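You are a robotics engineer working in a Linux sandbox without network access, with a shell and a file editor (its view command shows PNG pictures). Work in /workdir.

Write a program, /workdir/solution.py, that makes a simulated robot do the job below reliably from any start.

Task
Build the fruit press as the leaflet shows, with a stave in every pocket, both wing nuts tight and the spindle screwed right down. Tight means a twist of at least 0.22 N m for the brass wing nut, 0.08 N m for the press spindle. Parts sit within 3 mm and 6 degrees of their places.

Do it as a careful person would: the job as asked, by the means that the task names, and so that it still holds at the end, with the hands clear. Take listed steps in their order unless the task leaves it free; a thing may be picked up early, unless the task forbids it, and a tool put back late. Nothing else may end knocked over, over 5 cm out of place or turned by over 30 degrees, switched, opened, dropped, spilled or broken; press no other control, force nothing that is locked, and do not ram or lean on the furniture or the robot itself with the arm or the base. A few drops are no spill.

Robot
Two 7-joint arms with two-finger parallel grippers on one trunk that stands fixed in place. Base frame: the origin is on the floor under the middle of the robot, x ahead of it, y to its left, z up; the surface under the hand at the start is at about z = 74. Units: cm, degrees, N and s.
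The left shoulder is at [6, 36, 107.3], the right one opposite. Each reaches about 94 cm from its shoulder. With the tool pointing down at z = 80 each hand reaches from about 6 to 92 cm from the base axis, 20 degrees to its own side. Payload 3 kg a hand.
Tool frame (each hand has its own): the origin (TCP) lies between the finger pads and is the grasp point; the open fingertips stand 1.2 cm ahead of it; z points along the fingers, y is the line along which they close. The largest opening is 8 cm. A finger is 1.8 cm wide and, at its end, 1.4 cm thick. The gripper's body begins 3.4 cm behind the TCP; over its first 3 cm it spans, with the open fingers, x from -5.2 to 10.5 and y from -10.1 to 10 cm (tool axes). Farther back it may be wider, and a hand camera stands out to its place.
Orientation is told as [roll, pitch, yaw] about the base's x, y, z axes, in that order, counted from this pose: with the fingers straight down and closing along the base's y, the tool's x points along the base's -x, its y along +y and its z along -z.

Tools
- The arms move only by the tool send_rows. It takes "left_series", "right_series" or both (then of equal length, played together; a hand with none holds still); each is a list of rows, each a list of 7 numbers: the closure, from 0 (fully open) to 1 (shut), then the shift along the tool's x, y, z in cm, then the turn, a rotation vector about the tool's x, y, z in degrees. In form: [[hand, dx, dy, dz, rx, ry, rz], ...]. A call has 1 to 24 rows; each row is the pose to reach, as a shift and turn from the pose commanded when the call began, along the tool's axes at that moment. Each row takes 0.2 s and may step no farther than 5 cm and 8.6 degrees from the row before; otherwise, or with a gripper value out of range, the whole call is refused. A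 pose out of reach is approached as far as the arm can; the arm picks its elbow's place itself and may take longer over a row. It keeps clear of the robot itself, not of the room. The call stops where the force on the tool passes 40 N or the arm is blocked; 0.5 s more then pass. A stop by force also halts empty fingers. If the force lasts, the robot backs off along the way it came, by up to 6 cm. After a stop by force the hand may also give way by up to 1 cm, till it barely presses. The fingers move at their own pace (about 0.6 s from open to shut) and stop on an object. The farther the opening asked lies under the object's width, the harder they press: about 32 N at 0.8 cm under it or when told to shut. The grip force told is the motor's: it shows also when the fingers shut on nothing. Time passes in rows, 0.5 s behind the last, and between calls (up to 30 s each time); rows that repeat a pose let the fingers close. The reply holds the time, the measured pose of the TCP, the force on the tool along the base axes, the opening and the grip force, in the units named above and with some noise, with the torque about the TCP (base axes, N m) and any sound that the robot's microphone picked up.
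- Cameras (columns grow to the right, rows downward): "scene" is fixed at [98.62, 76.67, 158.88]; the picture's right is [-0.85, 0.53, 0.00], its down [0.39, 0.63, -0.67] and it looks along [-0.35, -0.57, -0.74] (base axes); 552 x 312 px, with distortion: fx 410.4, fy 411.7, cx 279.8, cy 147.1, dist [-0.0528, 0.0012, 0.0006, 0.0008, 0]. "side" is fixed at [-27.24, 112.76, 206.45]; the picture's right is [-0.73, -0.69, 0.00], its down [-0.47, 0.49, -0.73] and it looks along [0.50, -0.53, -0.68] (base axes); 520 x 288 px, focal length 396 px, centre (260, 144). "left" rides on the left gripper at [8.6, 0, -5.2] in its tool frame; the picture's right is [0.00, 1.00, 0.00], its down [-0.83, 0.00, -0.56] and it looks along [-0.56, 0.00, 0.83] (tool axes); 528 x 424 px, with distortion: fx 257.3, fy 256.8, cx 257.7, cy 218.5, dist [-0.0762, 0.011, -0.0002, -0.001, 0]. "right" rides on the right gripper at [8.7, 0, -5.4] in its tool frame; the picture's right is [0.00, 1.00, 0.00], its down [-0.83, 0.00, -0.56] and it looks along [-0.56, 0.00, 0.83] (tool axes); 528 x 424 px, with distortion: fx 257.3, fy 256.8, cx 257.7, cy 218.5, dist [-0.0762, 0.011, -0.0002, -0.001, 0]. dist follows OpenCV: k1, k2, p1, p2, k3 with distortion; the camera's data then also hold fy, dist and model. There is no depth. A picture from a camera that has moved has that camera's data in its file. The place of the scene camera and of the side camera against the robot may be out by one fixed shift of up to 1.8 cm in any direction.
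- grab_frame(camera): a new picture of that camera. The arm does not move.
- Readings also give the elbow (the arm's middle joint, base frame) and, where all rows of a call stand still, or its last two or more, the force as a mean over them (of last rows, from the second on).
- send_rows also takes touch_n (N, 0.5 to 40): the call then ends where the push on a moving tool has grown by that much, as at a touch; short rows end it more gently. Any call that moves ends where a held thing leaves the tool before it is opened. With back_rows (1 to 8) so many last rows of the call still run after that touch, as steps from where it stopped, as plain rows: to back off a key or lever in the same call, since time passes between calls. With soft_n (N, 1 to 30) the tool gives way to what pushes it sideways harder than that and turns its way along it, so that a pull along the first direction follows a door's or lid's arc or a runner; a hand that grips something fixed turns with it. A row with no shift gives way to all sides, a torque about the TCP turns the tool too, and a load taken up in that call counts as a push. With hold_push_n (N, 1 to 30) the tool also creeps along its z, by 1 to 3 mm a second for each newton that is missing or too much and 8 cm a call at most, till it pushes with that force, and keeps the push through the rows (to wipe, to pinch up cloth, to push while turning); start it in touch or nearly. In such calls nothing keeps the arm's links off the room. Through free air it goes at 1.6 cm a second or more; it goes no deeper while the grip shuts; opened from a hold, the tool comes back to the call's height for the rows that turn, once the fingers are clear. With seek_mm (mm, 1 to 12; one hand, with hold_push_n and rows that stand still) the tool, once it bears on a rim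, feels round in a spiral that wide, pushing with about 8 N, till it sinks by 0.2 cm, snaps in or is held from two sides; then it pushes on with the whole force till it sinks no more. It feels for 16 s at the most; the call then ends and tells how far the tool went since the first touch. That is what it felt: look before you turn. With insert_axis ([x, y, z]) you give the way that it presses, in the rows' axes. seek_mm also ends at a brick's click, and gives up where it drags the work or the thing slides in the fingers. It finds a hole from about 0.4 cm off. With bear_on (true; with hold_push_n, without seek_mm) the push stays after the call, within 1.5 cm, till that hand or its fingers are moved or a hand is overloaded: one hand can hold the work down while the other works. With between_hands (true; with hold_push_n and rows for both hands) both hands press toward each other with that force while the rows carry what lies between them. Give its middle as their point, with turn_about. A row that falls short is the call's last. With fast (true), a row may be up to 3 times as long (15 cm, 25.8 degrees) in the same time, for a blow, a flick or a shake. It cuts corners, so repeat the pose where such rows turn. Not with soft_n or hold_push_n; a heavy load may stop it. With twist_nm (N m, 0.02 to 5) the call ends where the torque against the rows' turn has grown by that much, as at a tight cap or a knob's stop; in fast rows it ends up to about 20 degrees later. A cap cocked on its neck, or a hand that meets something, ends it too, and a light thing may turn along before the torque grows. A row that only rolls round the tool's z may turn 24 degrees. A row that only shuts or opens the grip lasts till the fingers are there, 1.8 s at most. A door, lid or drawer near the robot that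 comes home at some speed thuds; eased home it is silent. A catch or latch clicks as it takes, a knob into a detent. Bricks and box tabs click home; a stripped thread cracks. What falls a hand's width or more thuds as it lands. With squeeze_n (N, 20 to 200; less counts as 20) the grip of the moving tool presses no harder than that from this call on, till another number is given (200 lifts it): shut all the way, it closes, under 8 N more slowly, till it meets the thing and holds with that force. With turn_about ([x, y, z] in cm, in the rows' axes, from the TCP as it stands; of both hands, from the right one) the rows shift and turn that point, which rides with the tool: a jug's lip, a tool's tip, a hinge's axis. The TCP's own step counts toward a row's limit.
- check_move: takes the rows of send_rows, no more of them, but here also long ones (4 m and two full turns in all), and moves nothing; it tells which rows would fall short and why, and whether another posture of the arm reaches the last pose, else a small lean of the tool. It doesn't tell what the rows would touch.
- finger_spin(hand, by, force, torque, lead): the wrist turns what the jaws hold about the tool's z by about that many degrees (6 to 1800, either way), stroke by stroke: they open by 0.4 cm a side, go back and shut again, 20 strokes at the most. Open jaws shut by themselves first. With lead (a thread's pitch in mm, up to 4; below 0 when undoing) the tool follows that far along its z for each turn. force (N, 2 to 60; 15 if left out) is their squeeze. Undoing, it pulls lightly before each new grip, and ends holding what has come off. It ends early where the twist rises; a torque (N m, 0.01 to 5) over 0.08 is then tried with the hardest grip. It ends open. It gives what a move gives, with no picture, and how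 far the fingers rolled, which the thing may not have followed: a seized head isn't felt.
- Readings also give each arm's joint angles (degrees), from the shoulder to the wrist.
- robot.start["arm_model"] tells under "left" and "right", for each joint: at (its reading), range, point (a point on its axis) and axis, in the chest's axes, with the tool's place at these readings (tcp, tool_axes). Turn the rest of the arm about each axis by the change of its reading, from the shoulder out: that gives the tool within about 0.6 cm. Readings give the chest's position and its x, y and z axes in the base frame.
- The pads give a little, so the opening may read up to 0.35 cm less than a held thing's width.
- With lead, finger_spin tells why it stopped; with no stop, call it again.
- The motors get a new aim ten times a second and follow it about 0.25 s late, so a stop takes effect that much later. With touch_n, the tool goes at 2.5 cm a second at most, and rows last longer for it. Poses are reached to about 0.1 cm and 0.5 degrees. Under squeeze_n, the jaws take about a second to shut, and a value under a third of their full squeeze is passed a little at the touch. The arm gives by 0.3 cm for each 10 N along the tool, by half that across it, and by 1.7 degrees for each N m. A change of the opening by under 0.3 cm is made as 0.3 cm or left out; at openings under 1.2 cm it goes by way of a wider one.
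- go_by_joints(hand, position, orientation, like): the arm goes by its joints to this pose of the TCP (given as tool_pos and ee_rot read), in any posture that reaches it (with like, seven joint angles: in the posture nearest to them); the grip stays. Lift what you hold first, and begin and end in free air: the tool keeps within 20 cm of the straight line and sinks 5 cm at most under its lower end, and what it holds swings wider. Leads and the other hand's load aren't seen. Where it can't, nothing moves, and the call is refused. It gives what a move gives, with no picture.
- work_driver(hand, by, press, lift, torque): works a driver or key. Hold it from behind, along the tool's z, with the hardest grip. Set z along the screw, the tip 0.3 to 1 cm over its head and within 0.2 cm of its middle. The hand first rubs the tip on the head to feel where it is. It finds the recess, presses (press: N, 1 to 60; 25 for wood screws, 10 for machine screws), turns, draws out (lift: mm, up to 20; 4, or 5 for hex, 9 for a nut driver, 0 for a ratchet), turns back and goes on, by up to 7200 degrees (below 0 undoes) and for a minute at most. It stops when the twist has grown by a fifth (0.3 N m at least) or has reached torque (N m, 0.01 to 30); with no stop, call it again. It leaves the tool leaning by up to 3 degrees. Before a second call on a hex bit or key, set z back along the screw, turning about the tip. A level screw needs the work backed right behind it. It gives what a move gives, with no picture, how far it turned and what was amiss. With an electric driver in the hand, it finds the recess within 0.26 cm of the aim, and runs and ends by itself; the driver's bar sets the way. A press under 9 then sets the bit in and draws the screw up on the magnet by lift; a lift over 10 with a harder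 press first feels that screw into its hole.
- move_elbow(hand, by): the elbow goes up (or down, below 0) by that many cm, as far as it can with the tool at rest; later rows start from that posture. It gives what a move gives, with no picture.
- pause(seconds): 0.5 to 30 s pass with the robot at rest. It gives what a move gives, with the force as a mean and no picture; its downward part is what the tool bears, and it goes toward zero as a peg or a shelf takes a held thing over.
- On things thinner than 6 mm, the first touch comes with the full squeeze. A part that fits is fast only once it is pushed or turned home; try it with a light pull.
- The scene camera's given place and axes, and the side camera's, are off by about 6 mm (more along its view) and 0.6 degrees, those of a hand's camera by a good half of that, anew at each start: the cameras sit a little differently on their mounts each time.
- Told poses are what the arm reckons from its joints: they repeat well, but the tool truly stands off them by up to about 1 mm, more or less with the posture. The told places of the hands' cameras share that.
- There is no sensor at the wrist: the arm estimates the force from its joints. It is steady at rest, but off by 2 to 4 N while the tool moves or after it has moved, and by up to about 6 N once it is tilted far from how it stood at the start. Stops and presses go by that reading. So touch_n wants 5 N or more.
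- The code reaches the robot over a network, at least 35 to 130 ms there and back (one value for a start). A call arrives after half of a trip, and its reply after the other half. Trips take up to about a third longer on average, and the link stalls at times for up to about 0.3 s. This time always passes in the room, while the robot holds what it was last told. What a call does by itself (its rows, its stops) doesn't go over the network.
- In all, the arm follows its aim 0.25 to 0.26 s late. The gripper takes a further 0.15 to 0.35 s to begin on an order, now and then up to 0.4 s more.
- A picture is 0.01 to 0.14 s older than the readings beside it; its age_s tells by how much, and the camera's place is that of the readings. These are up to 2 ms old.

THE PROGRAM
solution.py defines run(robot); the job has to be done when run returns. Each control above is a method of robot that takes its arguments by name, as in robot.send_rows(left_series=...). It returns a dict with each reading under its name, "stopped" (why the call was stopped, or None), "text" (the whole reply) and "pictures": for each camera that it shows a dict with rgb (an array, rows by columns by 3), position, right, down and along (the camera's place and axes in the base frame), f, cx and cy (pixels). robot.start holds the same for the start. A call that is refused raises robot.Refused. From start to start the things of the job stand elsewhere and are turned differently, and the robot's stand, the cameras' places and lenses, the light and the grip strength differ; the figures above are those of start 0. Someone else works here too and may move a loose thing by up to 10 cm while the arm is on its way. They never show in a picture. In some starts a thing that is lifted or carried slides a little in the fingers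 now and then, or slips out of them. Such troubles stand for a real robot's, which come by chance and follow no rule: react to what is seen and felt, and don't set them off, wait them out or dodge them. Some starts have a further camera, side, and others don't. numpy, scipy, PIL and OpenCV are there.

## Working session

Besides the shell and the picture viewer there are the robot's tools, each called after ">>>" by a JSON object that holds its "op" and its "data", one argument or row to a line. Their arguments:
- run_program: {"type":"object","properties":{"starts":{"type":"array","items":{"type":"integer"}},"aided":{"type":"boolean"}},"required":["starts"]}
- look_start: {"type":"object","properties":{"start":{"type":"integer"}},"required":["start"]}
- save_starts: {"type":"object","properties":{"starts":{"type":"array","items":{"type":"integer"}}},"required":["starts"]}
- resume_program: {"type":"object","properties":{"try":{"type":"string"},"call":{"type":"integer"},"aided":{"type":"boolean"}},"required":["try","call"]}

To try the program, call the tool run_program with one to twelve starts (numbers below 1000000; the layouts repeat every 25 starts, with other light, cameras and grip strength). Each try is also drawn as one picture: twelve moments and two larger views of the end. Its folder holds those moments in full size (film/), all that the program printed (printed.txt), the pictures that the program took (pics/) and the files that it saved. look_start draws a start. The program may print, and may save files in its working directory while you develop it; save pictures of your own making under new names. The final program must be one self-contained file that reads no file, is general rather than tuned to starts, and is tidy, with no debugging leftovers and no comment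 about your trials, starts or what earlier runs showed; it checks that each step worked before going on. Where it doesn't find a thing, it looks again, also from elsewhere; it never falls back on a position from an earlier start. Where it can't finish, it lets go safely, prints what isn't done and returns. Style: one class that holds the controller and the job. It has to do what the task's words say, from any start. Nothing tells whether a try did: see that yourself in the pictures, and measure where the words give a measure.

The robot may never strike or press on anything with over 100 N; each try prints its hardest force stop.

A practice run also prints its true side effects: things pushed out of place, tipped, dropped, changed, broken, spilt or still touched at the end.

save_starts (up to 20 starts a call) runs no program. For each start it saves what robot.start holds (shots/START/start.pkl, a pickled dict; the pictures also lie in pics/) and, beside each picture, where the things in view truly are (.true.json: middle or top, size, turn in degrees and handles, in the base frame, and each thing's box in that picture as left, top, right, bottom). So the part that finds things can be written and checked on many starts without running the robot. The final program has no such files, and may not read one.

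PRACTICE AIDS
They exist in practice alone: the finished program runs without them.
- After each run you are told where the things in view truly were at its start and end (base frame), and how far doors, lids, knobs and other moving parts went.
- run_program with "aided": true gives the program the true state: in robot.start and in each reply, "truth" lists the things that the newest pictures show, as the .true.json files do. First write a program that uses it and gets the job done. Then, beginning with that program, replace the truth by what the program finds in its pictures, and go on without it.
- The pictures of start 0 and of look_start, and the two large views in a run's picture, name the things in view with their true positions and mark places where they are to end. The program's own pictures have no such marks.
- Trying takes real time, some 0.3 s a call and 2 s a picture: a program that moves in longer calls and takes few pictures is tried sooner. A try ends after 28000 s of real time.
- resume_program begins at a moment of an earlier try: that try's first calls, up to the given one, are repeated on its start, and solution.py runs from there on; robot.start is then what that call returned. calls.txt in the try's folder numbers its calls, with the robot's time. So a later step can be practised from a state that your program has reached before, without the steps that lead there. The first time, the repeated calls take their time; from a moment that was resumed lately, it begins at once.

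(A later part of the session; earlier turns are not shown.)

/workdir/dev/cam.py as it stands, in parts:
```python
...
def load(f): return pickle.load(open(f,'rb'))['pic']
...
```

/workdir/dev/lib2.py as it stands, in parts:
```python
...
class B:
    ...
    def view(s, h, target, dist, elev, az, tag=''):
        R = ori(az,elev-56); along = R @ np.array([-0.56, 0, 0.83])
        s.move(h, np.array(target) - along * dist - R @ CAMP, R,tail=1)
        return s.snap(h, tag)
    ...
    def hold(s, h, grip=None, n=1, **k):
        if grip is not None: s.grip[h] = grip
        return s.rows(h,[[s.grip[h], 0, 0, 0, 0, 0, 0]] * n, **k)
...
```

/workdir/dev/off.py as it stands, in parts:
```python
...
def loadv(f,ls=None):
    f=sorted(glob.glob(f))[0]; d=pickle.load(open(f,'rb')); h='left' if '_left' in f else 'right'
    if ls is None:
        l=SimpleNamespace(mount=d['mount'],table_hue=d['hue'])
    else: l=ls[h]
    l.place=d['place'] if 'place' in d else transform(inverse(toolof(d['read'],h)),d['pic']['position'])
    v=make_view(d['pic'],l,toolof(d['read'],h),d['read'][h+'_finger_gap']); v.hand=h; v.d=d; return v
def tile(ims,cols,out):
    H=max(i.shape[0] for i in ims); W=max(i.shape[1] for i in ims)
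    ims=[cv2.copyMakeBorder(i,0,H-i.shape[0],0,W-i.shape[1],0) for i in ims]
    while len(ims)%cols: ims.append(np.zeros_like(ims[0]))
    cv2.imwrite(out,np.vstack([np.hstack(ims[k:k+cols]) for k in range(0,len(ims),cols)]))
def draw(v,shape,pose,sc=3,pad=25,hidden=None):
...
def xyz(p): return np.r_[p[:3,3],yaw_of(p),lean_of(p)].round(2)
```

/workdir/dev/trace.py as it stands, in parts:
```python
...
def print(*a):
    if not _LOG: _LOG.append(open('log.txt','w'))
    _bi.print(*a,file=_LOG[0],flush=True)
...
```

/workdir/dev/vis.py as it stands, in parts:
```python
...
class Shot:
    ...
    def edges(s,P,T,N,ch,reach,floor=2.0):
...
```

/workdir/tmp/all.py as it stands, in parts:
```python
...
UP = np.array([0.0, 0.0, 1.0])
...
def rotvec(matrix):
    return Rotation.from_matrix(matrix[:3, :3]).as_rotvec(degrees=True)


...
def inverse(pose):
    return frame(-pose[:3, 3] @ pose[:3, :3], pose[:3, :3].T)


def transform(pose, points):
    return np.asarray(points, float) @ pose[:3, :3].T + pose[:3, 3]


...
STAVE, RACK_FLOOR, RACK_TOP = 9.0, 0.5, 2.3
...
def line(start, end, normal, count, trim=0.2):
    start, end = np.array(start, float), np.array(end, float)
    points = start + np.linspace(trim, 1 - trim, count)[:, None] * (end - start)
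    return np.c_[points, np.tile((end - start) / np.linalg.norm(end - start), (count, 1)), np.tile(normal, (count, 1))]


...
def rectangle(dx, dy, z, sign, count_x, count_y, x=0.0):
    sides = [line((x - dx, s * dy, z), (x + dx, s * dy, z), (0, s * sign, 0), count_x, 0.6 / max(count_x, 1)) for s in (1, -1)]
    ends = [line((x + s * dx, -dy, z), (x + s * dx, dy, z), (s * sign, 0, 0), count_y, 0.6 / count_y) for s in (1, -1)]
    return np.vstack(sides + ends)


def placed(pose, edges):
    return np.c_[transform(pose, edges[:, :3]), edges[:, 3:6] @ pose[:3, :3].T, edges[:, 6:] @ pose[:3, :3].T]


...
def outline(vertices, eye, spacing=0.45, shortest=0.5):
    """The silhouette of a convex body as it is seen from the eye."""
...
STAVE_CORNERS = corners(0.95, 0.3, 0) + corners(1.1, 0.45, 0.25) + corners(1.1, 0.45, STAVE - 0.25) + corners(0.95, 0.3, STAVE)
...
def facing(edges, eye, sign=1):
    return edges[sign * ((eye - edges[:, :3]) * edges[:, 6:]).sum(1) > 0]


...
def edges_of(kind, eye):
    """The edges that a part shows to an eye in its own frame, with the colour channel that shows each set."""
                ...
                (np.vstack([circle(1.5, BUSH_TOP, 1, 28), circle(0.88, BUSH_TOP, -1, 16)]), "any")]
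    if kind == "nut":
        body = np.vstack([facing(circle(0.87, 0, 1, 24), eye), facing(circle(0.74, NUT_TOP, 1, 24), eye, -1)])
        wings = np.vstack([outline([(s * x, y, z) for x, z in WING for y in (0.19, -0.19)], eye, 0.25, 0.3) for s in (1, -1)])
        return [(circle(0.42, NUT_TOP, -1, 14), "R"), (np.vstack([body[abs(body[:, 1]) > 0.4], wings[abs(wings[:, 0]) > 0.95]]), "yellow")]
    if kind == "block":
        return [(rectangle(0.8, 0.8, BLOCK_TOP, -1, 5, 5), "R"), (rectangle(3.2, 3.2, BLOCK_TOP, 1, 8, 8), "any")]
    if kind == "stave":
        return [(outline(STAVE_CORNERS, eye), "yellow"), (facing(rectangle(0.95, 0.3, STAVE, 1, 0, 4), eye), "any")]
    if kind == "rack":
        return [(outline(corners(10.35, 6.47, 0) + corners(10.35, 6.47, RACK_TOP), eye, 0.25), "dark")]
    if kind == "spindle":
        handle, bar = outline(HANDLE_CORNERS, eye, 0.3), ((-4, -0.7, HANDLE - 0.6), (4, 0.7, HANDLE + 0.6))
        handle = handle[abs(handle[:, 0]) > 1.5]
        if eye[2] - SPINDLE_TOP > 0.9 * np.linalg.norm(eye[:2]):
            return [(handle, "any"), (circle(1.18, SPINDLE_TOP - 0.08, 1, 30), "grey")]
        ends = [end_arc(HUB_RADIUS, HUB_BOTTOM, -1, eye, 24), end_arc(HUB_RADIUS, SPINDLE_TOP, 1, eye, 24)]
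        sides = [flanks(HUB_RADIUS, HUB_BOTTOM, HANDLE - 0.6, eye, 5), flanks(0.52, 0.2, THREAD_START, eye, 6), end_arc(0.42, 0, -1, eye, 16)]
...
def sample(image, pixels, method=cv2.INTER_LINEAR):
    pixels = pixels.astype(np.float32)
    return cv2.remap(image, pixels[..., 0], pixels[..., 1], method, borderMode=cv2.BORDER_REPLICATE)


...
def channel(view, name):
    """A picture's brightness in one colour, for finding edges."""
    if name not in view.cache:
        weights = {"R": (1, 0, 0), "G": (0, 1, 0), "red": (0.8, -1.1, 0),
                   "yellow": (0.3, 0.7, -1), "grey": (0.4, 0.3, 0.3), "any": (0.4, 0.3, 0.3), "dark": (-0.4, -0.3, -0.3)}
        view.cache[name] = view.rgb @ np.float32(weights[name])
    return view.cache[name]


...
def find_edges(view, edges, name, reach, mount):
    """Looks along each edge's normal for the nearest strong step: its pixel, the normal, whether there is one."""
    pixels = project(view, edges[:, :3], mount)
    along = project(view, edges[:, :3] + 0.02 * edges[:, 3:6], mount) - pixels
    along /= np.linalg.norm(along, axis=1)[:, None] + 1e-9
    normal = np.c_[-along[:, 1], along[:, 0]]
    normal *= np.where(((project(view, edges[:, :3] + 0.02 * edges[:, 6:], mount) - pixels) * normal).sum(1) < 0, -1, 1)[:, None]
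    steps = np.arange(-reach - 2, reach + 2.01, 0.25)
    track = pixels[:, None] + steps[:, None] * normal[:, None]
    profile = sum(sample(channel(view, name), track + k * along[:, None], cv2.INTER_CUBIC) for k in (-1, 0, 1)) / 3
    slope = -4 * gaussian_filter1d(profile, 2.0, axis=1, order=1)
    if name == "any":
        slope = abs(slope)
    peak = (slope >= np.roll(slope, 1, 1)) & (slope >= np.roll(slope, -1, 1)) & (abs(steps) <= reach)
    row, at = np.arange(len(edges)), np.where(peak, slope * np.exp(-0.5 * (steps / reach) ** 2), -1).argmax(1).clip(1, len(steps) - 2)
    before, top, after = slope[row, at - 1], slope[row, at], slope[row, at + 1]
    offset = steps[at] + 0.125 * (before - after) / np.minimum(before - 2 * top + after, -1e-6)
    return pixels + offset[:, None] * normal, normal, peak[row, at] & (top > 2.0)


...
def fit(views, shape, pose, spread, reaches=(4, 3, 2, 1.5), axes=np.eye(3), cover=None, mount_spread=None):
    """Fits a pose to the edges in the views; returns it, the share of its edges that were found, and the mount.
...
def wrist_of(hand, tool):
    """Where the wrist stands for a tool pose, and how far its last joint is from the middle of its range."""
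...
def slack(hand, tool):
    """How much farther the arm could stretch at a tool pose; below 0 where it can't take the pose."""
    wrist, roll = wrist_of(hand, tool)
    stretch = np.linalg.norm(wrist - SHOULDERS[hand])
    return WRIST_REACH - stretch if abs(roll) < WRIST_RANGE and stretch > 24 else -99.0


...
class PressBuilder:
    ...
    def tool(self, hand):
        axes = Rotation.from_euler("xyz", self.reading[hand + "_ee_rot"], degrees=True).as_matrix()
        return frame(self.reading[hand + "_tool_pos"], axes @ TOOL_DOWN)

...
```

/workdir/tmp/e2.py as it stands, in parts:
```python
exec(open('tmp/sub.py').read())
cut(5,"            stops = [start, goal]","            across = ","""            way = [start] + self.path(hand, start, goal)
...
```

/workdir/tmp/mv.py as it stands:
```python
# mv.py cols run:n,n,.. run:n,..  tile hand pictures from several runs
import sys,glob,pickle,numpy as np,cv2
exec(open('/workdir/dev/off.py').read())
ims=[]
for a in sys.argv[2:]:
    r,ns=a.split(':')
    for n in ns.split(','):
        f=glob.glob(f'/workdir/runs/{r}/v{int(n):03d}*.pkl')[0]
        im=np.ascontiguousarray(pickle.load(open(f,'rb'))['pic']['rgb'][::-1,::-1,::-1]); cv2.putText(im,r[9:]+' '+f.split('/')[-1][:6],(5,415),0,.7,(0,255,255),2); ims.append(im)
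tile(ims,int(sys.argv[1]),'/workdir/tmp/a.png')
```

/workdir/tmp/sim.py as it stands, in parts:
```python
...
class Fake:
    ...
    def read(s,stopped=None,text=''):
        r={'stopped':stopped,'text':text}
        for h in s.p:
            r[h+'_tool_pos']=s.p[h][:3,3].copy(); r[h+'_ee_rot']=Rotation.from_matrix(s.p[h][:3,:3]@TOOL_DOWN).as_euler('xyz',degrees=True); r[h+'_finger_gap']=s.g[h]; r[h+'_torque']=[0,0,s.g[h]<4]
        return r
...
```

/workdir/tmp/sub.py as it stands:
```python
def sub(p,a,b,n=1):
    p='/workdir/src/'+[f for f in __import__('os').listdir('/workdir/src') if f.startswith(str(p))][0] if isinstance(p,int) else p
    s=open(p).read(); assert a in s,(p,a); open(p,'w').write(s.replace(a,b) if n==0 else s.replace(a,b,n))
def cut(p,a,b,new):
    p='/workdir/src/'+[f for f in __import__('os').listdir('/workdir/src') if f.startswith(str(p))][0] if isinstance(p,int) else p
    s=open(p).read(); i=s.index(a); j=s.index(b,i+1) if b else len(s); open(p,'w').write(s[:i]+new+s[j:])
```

View /workdir/tmp/a.png

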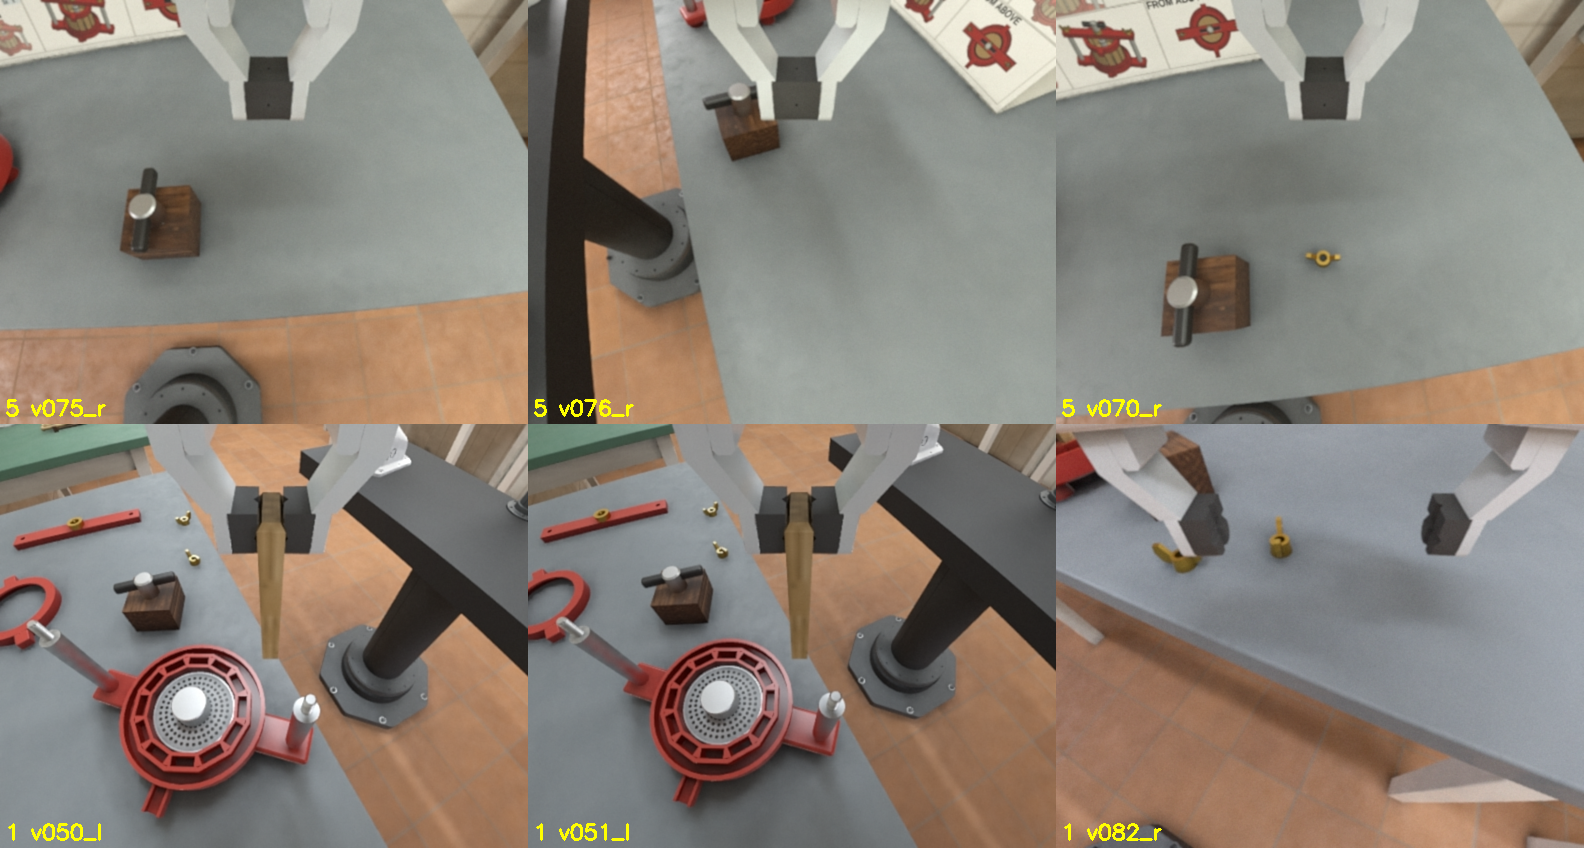

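```bash
cd /workdir && cat > tmp/fa.py <<'EOF'
exec(open('dev/off.py').read())
v=loadv('runs/034_start11/v051*'); r=v.d['read']; T=v.tool
w=wrist_of('left',T)[0]; e=np.array(r['left_elbow']); print(xyz(T),w,e,r['left_joint angles'],slack('left',T))
f=(w-e)/np.linalg.norm(w-e); print('fore',f,'j6',np.cross(f,T[:3,2])/np.linalg.norm(np.cross(f,T[:3,2])))
EOF
python3 tmp/fa.py; grep -c "hardest\|leant" runs/034_start*/log.txt | tr '\n' ' '; grep -h "lower left" runs/034_start*/log.txt | grep stop | awk '$3>0.55 && ($3<0.7|| $3>0.9)' | cut -c1-140 | head; python3 - <<'EOF'
from PIL import Image
import glob
fs=sorted(glob.glob('/workdir/runs/034_start11/film/*')); print(fs)
EOF
```

```text
[  92.51   35.19   82.67 -164.95   30.1 ] [74.81  33.717 96.471] [ 38.29  39.91 109.62] [-13.9, 73.1, 28.7, 51.9, -54.2, 36.1, -138.0] 1.6056689670578521
fore [ 0.929 -0.158 -0.335] j6 [0.259 0.923 0.285]
runs/034_start1/log.txt:0 runs/034_start10/log.txt:0 runs/034_start11/log.txt:29 runs/034_start12/log.txt:0 runs/034_start2/log.txt:0 runs/034_start3/log.txt:0 runs/034_start4/log.txt:0 runs/034_start5/log.txt:0 runs/034_start6/log.txt:0 runs/034_start7/log.txt:0 runs/034_start8/log.txt:0 runs/034_start9/log.txt:0     lower left 1.70 err [0.06 0.06] [ 0.25 -0.23  0.09] c220 t369.6 l [  60.14   13.18   87.29 -116.21    2.71] F[0.3, 0.1, 1.7] M[0.19, 0.0
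    lower left 0.57 err [-0.02  0.  ] [ 0.01 -0.08 -0.11] c632 t1047.6 l [56.73 18.25 91.85 77.09  1.92] F[-1.9, 0.4, -2.0] M[0.09, -0.21, 0
    lower left 1.77 err [ 0.04 -0.  ] [-0.02  0.12 -0.07] c245 t400.0 l [ 59.65  13.05  87.37 -92.4    0.36] F[0.2, 0.0, 2.3] M[-0.07, -0.02
    lower left 1.93 err [0.05 0.15] [ 0.08 -0.33  0.2 ] c679 t1157.1 l [64.8  12.46 94.54 73.43  3.24] F[1.9, 1.9, -1.3] M[-0.06, -0.24, 0.0
    lower left 0.57 err [ 0.01 -0.01] [-0.12  0.08 -0.25] c445 t707.0 r [  57.81  -11.23   90.98 -149.1     1.  ] F[-0.1, 0.0, -0.3] M[-0.07
    lower left 1.96 err [ 0.03 -0.02] [-0.15  0.15 -0.03] c366 t561.9 l [ 61.78  -3.13  87.28 -37.32   2.06] F[0.6, 2.1, 1.4] M[-0.16, -0.19
    lower left 1.94 err [-0.03 -0.01] [ 0.09  0.17 -0.01] c373 t570.9 l [ 61.66  -3.08  87.29 -37.3    1.32] F[0.6, 1.3, 0.9] M[-0.23, 0.07,
['/workdir/runs/034_start11/film/00_0s.png', '/workdir/runs/034_start11/film/01_18s.png', '/workdir/runs/034_start11/film/02_45s.png', '/workdir/runs/034_start11/film/03_65s.png', '/workdir/runs/034_start11/film/04_90s.png', '/workdir/runs/034_start11/film/05_114s.png', '/workdir/runs/034_start11/film/06_153s.png', '/workdir/runs/034_start11/film/07_187s.png', '/workdir/runs/034_start11/film/08_239s.png', '/workdir/runs/034_start11/film/09_281s.png', '/workdir/runs/034_start11/film/10_352s.png', '/workdir/runs/034_start11/film/11_412s.png']
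```

```bash
cd /workdir && cat > tmp/stat.py <<'EOF'
# stat.py RUN: share statistics
import sys,glob,re,collections,numpy as np
D=collections.defaultdict(list)
for f in sorted(glob.glob(f'/workdir/runs/{sys.argv[1]}_*/log.txt')):
    s=f.split('start')[1].split('/')[0]; L=open(f).read().split('\n'); step=''; fits=[]
    for l in L:
        m=re.match(r'\s+v(\d+) fit share ([\d.]+)',l)
        if l.startswith('====='): step=re.sub(r"[^a-z_ ]",'',l[6:].split(' c ')[0]).split(); step=step[-1]
        if m: fits.append((float(m[2]),int(m[1])))
        elif fits:
            last=[x for x in fits if x[1]==fits[-1][1]]
            if l.startswith('    hold'): D['hold '+step].append((*max(last),s)); fits=[]
            elif l.startswith('    pan'): D['pan '+step].append((*last[-1],s)); fits=[]
            elif l.startswith('  took'): D['take '+re.sub(r'\d|first|second','',l[7:].split(' cost')[0]).strip()].append((*max(last),s)); fits=[]
for k in sorted(D):
    a=sorted(D[k]); print(f'{k:18s} n{len(a):3d} med {np.median([x[0] for x in a]):.2f} low',' '.join(f'{x[0]:.2f}({x[2]}:v{x[1]})' for x in a[:5]))
EOF
python3 tmp/stat.py 034; grep -h "hold \[" runs/034_start{7,6,5}/log.txt | head -0; for s in 1 2 3 4 5 8 9 10 12; do echo -n "$s: "; grep -c "roll 250" runs/034_start$s/log.txt; done | tr '\n' ' '
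```

```text
hold beam          n  9 med 0.92 low 0.89(10:v75) 0.90(2:v72) 0.90(4:v73) 0.90(12:v77) 0.92(5:v66)
hold drain         n 11 med 0.81 low 0.70(4:v41) 0.73(1:v48) 0.79(9:v37) 0.81(5:v36) 0.81(6:v40)
hold hoop          n  9 med 1.00 low 0.93(8:v71) 0.96(10:v70) 0.97(1:v77) 1.00(5:v62) 1.00(3:v63)
hold lay_out       n 11 med 0.93 low 0.76(12:v41) 0.77(8:v41) 0.83(10:v40) 0.88(9:v33) 0.88(11:v48)
hold nut           n 19 med 0.75 low 0.61(5:v74) 0.62(4:v75) 0.63(10:v77) 0.64(2:v76) 0.67(3:v71)
hold plate         n  9 med 0.90 low 0.79(1:v79) 0.82(10:v73) 0.85(4:v71) 0.88(2:v70) 0.90(9:v69)
hold spindle       n  9 med 0.71 low 0.64(2:v78) 0.66(10:v81) 0.67(12:v84) 0.69(8:v81) 0.71(12:v83)
hold stave         n116 med 0.98 low 0.45(1:v51) 0.47(12:v47) 0.51(1:v50) 0.51(1:v52) 0.62(10:v58)
pan beam           n  9 med 0.89 low 0.84(5:v66) 0.89(9:v71) 0.89(4:v73) 0.89(10:v75) 0.89(1:v81)
pan drain          n 11 med 0.99 low 0.96(12:v45) 0.98(2:v41) 0.98(8:v45) 0.98(1:v48) 0.99(5:v36)
pan hoop           n  9 med 0.90 low 0.86(2:v67) 0.86(1:v77) 0.88(5:v62) 0.88(10:v70) 0.90(4:v69)
pan nut            n 19 med 0.95 low 0.78(5:v68) 0.79(3:v69) 0.85(1:v89) 0.86(5:v74) 0.86(2:v76)
pan plate          n  9 med 0.86 low 0.75(12:v75) 0.78(4:v71) 0.79(10:v73) 0.83(1:v79) 0.86(2:v70)
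pan prepare_pan    n 57 med 0.98 low 0.67(7:v14) 0.83(7:v17) 0.93(1:v13) 0.95(12:v13) 0.95(2:v13)
pan spindle        n  9 med 0.93 low 0.74(3:v73) 0.89(4:v79) 0.90(10:v81) 0.90(12:v84) 0.93(12:v83)
pan stave          n115 med 0.94 low 0.76(3:v59) 0.76(1:v72) 0.77(3:v61) 0.80(12:v68) 0.81(2:v57)
take beam          n  9 med 0.97 low 0.93(5:v65) 0.94(8:v74) 0.96(9:v70) 0.96(1:v80) 0.97(10:v74)
take drain         n 13 med 0.97 low 0.79(6:v39) 0.89(8:v44) 0.90(6:v38) 0.92(4:v40) 0.93(12:v44)
take hoop          n 10 med 0.68 low 0.50(1:v75) 0.64(3:v62) 0.64(4:v68) 0.64(1:v76) 0.66(10:v69)
take nut           n 27 med 0.90 low 0.79(1:v86) 0.81(9:v30) 0.84(11:v45) 0.84(5:v69) 0.84(8:v76)
take plate         n 12 med 0.88 low 0.73(12:v73) 0.77(10:v72) 0.80(12:v74) 0.81(2:v69) 0.86(2:v68)
take spindle       n 30 med 0.83 low 0.66(11:v47) 0.73(1:v43) 0.74(5:v31) 0.74(12:v39) 0.76(5:v30)
take stave         n111 med 0.72 low 0.54(12:v53) 0.54(12:v67) 0.57(3:v50) 0.57(5:v57) 0.57(10:v65)
1: 4 2: 3 3: 3 4: 3 5: 2 8: 3 9: 3 10: 3 12: 3 
```

```bash
cd /workdir && cat > tmp/e3.py <<'EOF'
exec(open('tmp/sub.py').read())
sub(3,"""    profile = sum(sample(channel(view, name), track + k * along[:, None], cv2.INTER_CUBIC) for k in (-1, 0, 1)) / 3
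    slope = -4 * gaussian_filter1d(profile, 2.0, axis=1, order=1)
    if name == "any":
        slope = abs(slope)
""","""    profile = sum(sample(channel(view, name), track + k * along[:, None], cv2.INTER_CUBIC) for k in (-1, 0, 1)) / 3
    slope = -4 * gaussian_filter1d(profile, 2.0, axis=1, order=1)
    if name in ("any", "all"):
        slope = abs(slope) if name == "any" else np.sqrt((slope ** 2).mean(2))
""")
sub(3,'''    """A picture's brightness in one colour, for finding edges."""
''','''    """A picture's brightness in one colour, or in all three, for finding edges."""
    if name == "all":
        return view.rgb
''')
EOF
python3 tmp/e3.py; cat > tmp/t1.py <<'EOF'
exec(open('dev/off.py').read())
res={}
for f in sorted(glob.glob('runs/034_start*/v*.pkl')):
    d=pickle.load(open(f,'rb'))
    if not d['load'] or not d['load'].name.startswith('stave'): continue
    v=loadv(f); hold=d['load'].hold
    for ch in ('yellow','all'):
      for R in ((5,4,3,2),(18,13,9,7,5,3,2)):
        shape=lambda eye:[(placed(hold,e),ch if n=='yellow' else n) for e,n in edges_of('stave',transform(inverse(hold),eye))]
        p,s,_=fit([v],shape,v.tool,(0.3,0.08,0.12,0.5,3,0.7),R,v.tool[:3,:3])
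        H=inverse(v.tool)@p@hold; res.setdefault((ch,R[0]),[]).append(np.r_[s,H[:3,3]-hold[:3,3],int(f.split('start')[1].split('/')[0]),int(f.split('/v')[1][:3])])
for k,a in res.items():
    a=np.array(a); print(k,len(a),np.percentile(a[:,0],[0,3,10,50]).round(2),'sd',a[:,1:4].std(0),'max',abs(a[:,1:4]).max(0))
a=np.array(res['yellow',5]); b=np.array(res['all',5]); d=b[:,1:4]-a[:,1:4]; print(np.median(d,0),d.std(0))
for i in np.argsort(-abs(d[:,:2]).max(1))[:8]: print(a[i],b[i,:4])
EOF
python3 tmp/t1.py
```

```text
('yellow', 5) 116 [0.37 0.54 0.74 0.97] sd [0.11  0.039 0.073] max [0.559 0.096 0.277]
('yellow', 18) 116 [0.38 0.51 0.75 0.99] sd [0.198 0.044 0.082] max [1.299 0.176 0.286]
('all', 5) 116 [0.68 0.89 0.95 1.  ] sd [0.099 0.041 0.064] max [0.49  0.095 0.254]
('all', 18) 116 [0.59 0.74 0.92 1.  ] sd [0.233 0.05  0.106] max [1.119 0.21  0.46 ]
[ 0.017 -0.001 -0.023] [0.071 0.014 0.066]
[ 0.744 -0.089 -0.003  0.01   4.    64.   ] [ 1.    -0.49  -0.061  0.116]
[ 0.718  0.366  0.029 -0.127  4.    63.   ] [ 0.974 -0.006 -0.041 -0.024]
[ 0.711 -0.559  0.002  0.066  1.    74.   ] [ 0.895 -0.324 -0.012  0.245]
[ 0.868 -0.308 -0.057 -0.056 12.    70.   ] [ 0.923 -0.122 -0.081 -0.084]
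[ 0.368 -0.17  -0.068  0.148 12.    47.   ] [ 0.974 -0.017 -0.087  0.07 ]
[ 0.949 -0.12   0.032 -0.006  3.    53.   ] [ 0.974  0.03   0.037 -0.062]
[ 0.868 -0.29  -0.041  0.24   4.    57.   ] [ 0.949 -0.154 -0.042  0.09 ]
[ 0.974 -0.205  0.013  0.139 12.    49.   ] [ 0.974 -0.07   0.007  0.002]
```

```bash
cd /workdir && grep -A14 "v63 fit" runs/034_start4/log.txt | head -14 | cut -c1-150; cat > tmp/t2.py <<'EOF'
exec(open('dev/off.py').read())
ims=[]
for r,n in((4,63),(4,64),(1,74),(12,70)):
    v=loadv(f'runs/034_start{r}/v{n:03d}*'); hold=v.d['load'].hold
    shape=lambda eye:[(placed(hold,e),'all') for e,n in edges_of('stave',transform(inverse(hold),eye))]
    p,s,_=fit([v],shape,v.tool,(0.3,0.08,0.12,0.5,3,0.7),(5,4,3,2),v.tool[:3,:3]); print(s,(inverse(v.tool)@p)[:3,3],rotvec(inverse(v.tool)@p))
    ims.append(draw(v,shape,p,3,60)[::-1,::-1])
tile(ims,4,'tmp/a.png')
EOF
python3 tmp/t2.py
```

```text
     v63 fit share 0.72 moved [ 0.01 -0.06  0.1 ] [1.74 1.48 0.08] 
     v63 fit share 0.69 moved [-0.26  0.12  0.26] [3.21 2.78 0.11] 
    hold [0.29 0.03 8.62] [  3.18   0.45 179.79]
     v63 fit share 0.90 moved [ 0.02 -0.02  0.  ] [0.   0.   0.02] 
    pan True [  64.93    1.05   74.   -262.1     0.  ]
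    lower left 1.96 err [ 0.03 -0.02] [-0.15  0.15 -0.03] c366 t561.9 l [ 61.78  -3.13  87.28 -37.32   2.06] F[0.6, 2.1, 1.4] M[-0.16, -0.19, 0.1] gap
     v64 fit share 0.82 moved [ 0.05 -0.03 -0.03] [-0.42 -0.36 -0.03] 
     v64 fit share 0.38 moved [-0.29  0.13  0.05] [ 5.3   4.26 -0.21] 
    hold [0.14 0.02 8.65] [  2.34   0.28 179.83]
     v64 fit share 0.92 moved [-0.01  0.01  0.  ] [ 0.    0.   -0.04] 
    pan True [  64.91    1.06   74.   -262.14    0.  ]
    lower left 1.94 err [-0.03 -0.01] [ 0.09  0.17 -0.01] c373 t570.9 l [ 61.66  -3.08  87.29 -37.3    1.32] F[0.6, 1.3, 0.9] M[-0.23, 0.07, -0.12] ga
     v65 fit share 0.85 moved [ 0.11 -0.08 -0.06] [-0.76 -0.77  0.  ] 
     v65 fit share 0.56 moved [-0.27  0.17  0.12] [2.51 2.82 0.04] 
0.9736842105263158 [-0.195 -0.003 -0.022] [ 0.247  1.236 -0.067]
1.0 [-0.228  0.033  0.112] [ 0.63  -1.739  0.018]
0.8947368421052632 [-0.334 -0.032  0.245] [-0.127  0.072 -0.109]
0.9743589743589743 [-0.21  -0.006 -0.079] [0.502 0.578 0.073]
```

View /workdir/tmp/a.png

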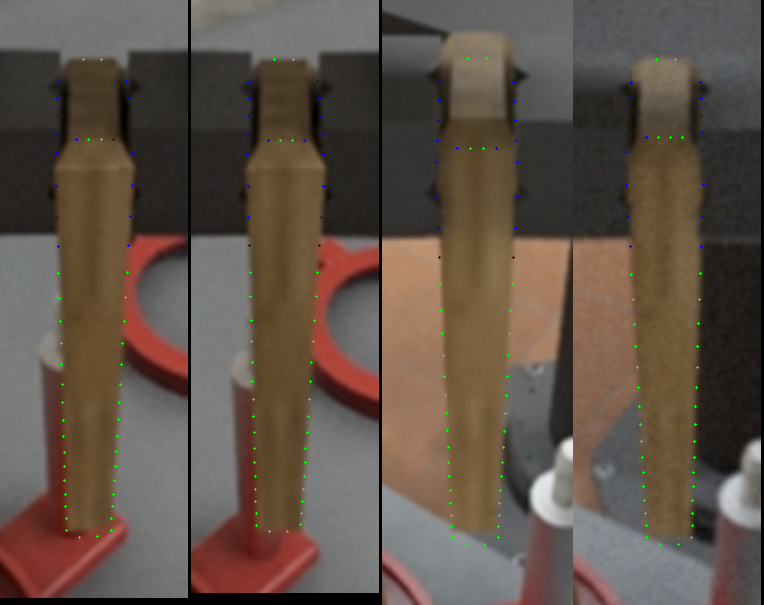

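```bash
cd /workdir && cat > tmp/e4.py <<'EOF'
exec(open('tmp/sub.py').read())
sub(3,"""    row, at = np.arange(len(edges)), np.where""","""    if name == "all":
        peak &= slope > np.maximum(0.3 * (slope * peak).max(1, keepdims=True), 3.5)
        peak &= peak.cumsum(1) == 1
    row, at = np.arange(len(edges)), np.where""")
sub(3,'''the nearest strong step: its pixel, the normal, whether there is one."""''','''the nearest strong step: its pixel, the normal, whether there is one.

    In all three colours, for the outline of a plain body, it takes the first strong step on the way out.
    """''')
sub(2,"""        return [(outline(STAVE_CORNERS, eye), "yellow"), (facing(rectangle(0.95, 0.3, STAVE, 1, 0, 4), eye), "any")]
""","""        return [(outline(STAVE_CORNERS, eye), "all")]
    if kind == "stave ends":
        x = math.copysign(1, eye[0])
        return [(np.vstack([line((0.95 * x, -0.3, 0), (0.95 * x, 0.3, 0), -UP, 8), line((-0.95 * x, -0.3, STAVE), (-0.95 * x, 0.3, STAVE), UP, 8)]), "all")]
""")
EOF
python3 tmp/e4.py; cat > tmp/t3.py <<'EOF'
exec(open('dev/off.py').read())
res=[];ims=[]
for f in sorted(glob.glob('runs/034_start*/v*.pkl')):
    d=pickle.load(open(f,'rb'))
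    if not d['load'] or not d['load'].name.startswith('stave'): continue
    v=loadv(f); hold=d['load'].hold
    sh=lambda k:(lambda eye:[(placed(hold,e),n) for e,n in edges_of(k,transform(inverse(hold),eye))])
    p,s0,_=fit([v],sh('stave ends'),v.tool,(0.4,0,0.25,0,1,0),(16,8,4,2),v.tool[:3,:3])
    p,s,_=fit([v],lambda e:sh('stave')(e)+sh('stave ends')(e),p,(0.1,0.08,0.1,0.5,0.5,0.7),(4,3,2),v.tool[:3,:3])
    H=inverse(v.tool)@p@hold; res.append(np.r_[s0,s,H[:3,3]-hold[:3,3],H[2,3],int(f.split('start')[1].split('/')[0]),int(f.split('/v')[1][:3])])
    ims.append(draw(v,lambda e:sh('stave')(e)+sh('stave ends')(e),p,2,36)[::-1,::-1])
a=np.array(res); print(np.percentile(a[:,:2],[0,3,10,50],axis=0).round(2).T,'mean',a[:,2:6].mean(0),'sd',a[:,2:6].std(0))
I=list(np.argsort(-abs(a[:,2:5]-np.median(a[:,2:5],0)).max(1))[:8])+list(np.argsort(a[:,0]+a[:,1])[:4])
for i in I: print(a[i])
tile([ims[i] for i in I],12,'tmp/a.png')
EOF
python3 tmp/t3.py
```

```text
[[0.56 0.88 1.   1.  ]
 [0.77 0.8  0.87 0.98]] mean [-0.047 -0.009  0.013  8.722] sd [0.15  0.041 0.148 0.144]
[ 0.938  0.907 -0.886  0.007  0.754  9.493  1.    74.   ]
[ 0.75   0.778 -0.804 -0.062  0.774  9.484 12.    70.   ]
[ 1.     0.852 -0.409 -0.053  0.615  9.254  2.    65.   ]
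[ 1.     1.    -0.29  -0.041  0.532  9.182  9.    47.   ]
[ 1.     0.942 -0.513 -0.064  0.181  8.797  4.    64.   ]
[ 1.     0.944 -0.254 -0.038  0.306  9.036  8.    57.   ]
[ 1.     0.865 -0.334 -0.046  0.115  8.761  4.    65.   ]
[ 0.625  0.88   0.181 -0.081 -0.324  8.416 10.    54.   ]
[ 0.562  0.833 -0.153 -0.034  0.266  8.986  5.    44.   ]
[ 0.625  0.88   0.181 -0.081 -0.324  8.416 10.    54.   ]
[ 0.75   0.778 -0.804 -0.062  0.774  9.484 12.    70.   ]
[ 0.938  0.769 -0.082  0.013  0.018  8.698  3.    57.   ]
```

View /workdir/tmp/a.png

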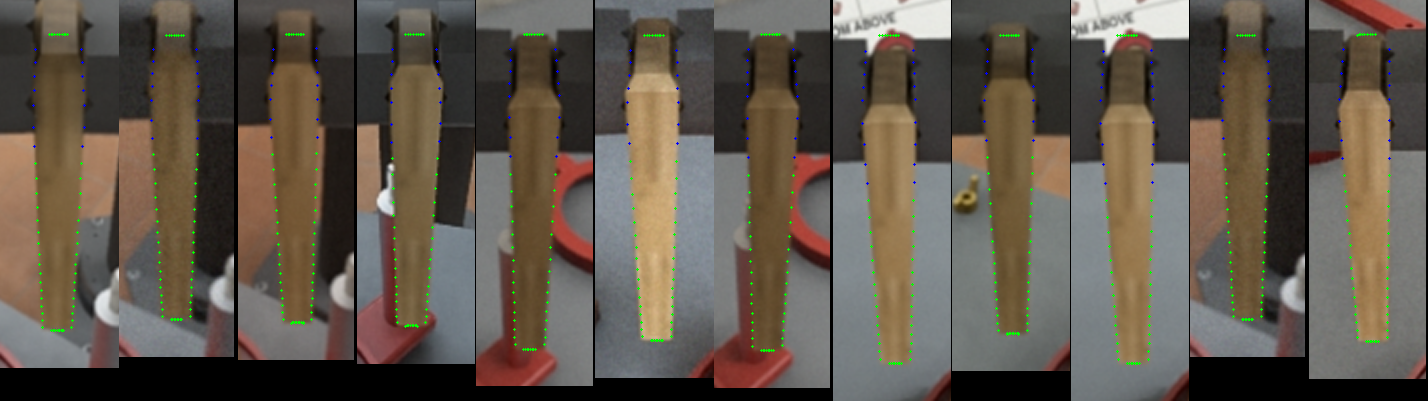

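```bash
cd /workdir && cat > tmp/turns.py <<'EOF'
import sys,glob,re
for f in sorted(glob.glob(f'/workdir/runs/{sys.argv[1]}_*/log.txt')):
    out=[]
    for part in open(f).read().split('===== fasten')[1:]:
        tot=0;last=None;z0=None;n6=0
        for l in part.split('\n'):
            m=re.match(r'\s+roll (-?\d+) -> (-?\d+) c\d+ t[\d.]+ . \[\s*(\S+)\s+(\S+)\s+(\S+)',l)
            if m:
                a,w=int(m[1]),int(m[2])
                if a==250: tot=250; z0=float(m[5])
                elif a>0 and last is not None: tot+=last-w; n6+=a==6
                last=w; z=float(m[5])
        if z0: out.append(f'{tot/360:.2f}t n{n6} z{z0:.2f}>{z:.2f}')
    print(f.split('/')[-2][4:],' | '.join(out))
EOF
python3 tmp/turns.py 034; python3 tmp/mv.py 2 034_start2:64,66
```

```text
start1 6.16t n6 z90.78>90.47 | 6.13t n2 z91.52>90.29 | 6.17t n3 z92.81>92.09
start10 6.14t n1 z90.75>90.19 | 6.16t n5 z90.69>90.18 | 6.13t n1 z92.86>92.09
start11 
start12 6.14t n1 z90.79>90.15 | 6.15t n2 z90.80>90.34 | 6.34t n2 z92.61>92.02
start2 6.11t n1 z90.76>90.15 | 6.19t n8 z90.74>90.18 | 6.06t n2 z92.67>92.09
start3 6.20t n7 z90.90>90.17 | 6.61t n2 z90.79>90.16 | 6.06t n2 z92.82>92.09
start4 6.19t n6 z90.78>90.16 | 6.16t n7 z91.41>90.28 | 6.27t n6 z92.90>92.06
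start5 6.17t n1 z91.36>90.23 | 0.69t n0 z90.74>90.74
start6 
start7 
start8 6.14t n2 z90.77>90.14 | 6.17t n1 z90.76>90.38 | 6.44t n2 z92.75>92.02
start9 6.13t n3 z90.86>90.14 | 6.14t n2 z90.87>90.14 | 6.14t n2 z92.79>92.05
```

View /workdir/tmp/a.png

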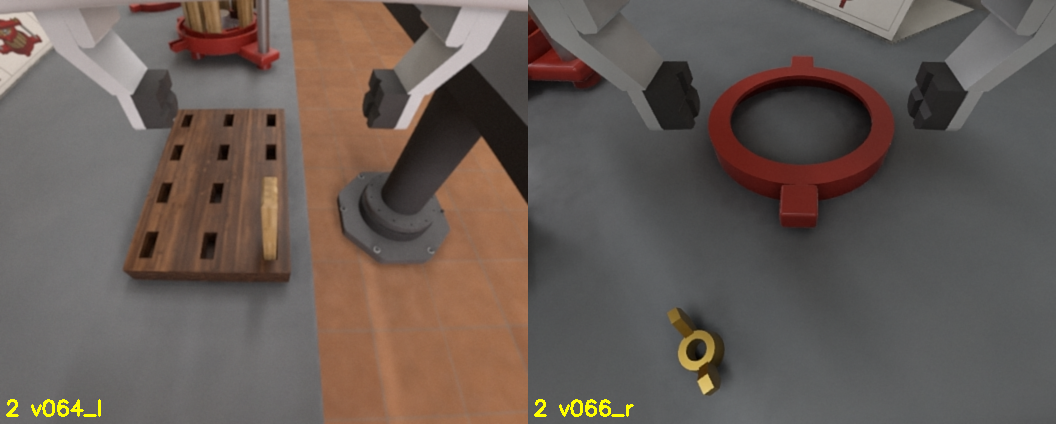

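```bash
cd /workdir && python3 tmp/mv.py 3 034_start5:74,80,82; sed -n 539,541p runs/034_start5/calls.txt; grep -c thud runs/034_start5/log.txt
```

```text
539 870.4 s send_rows
540 873.7 s send_rows
541 874.5 s send_rows
1
```

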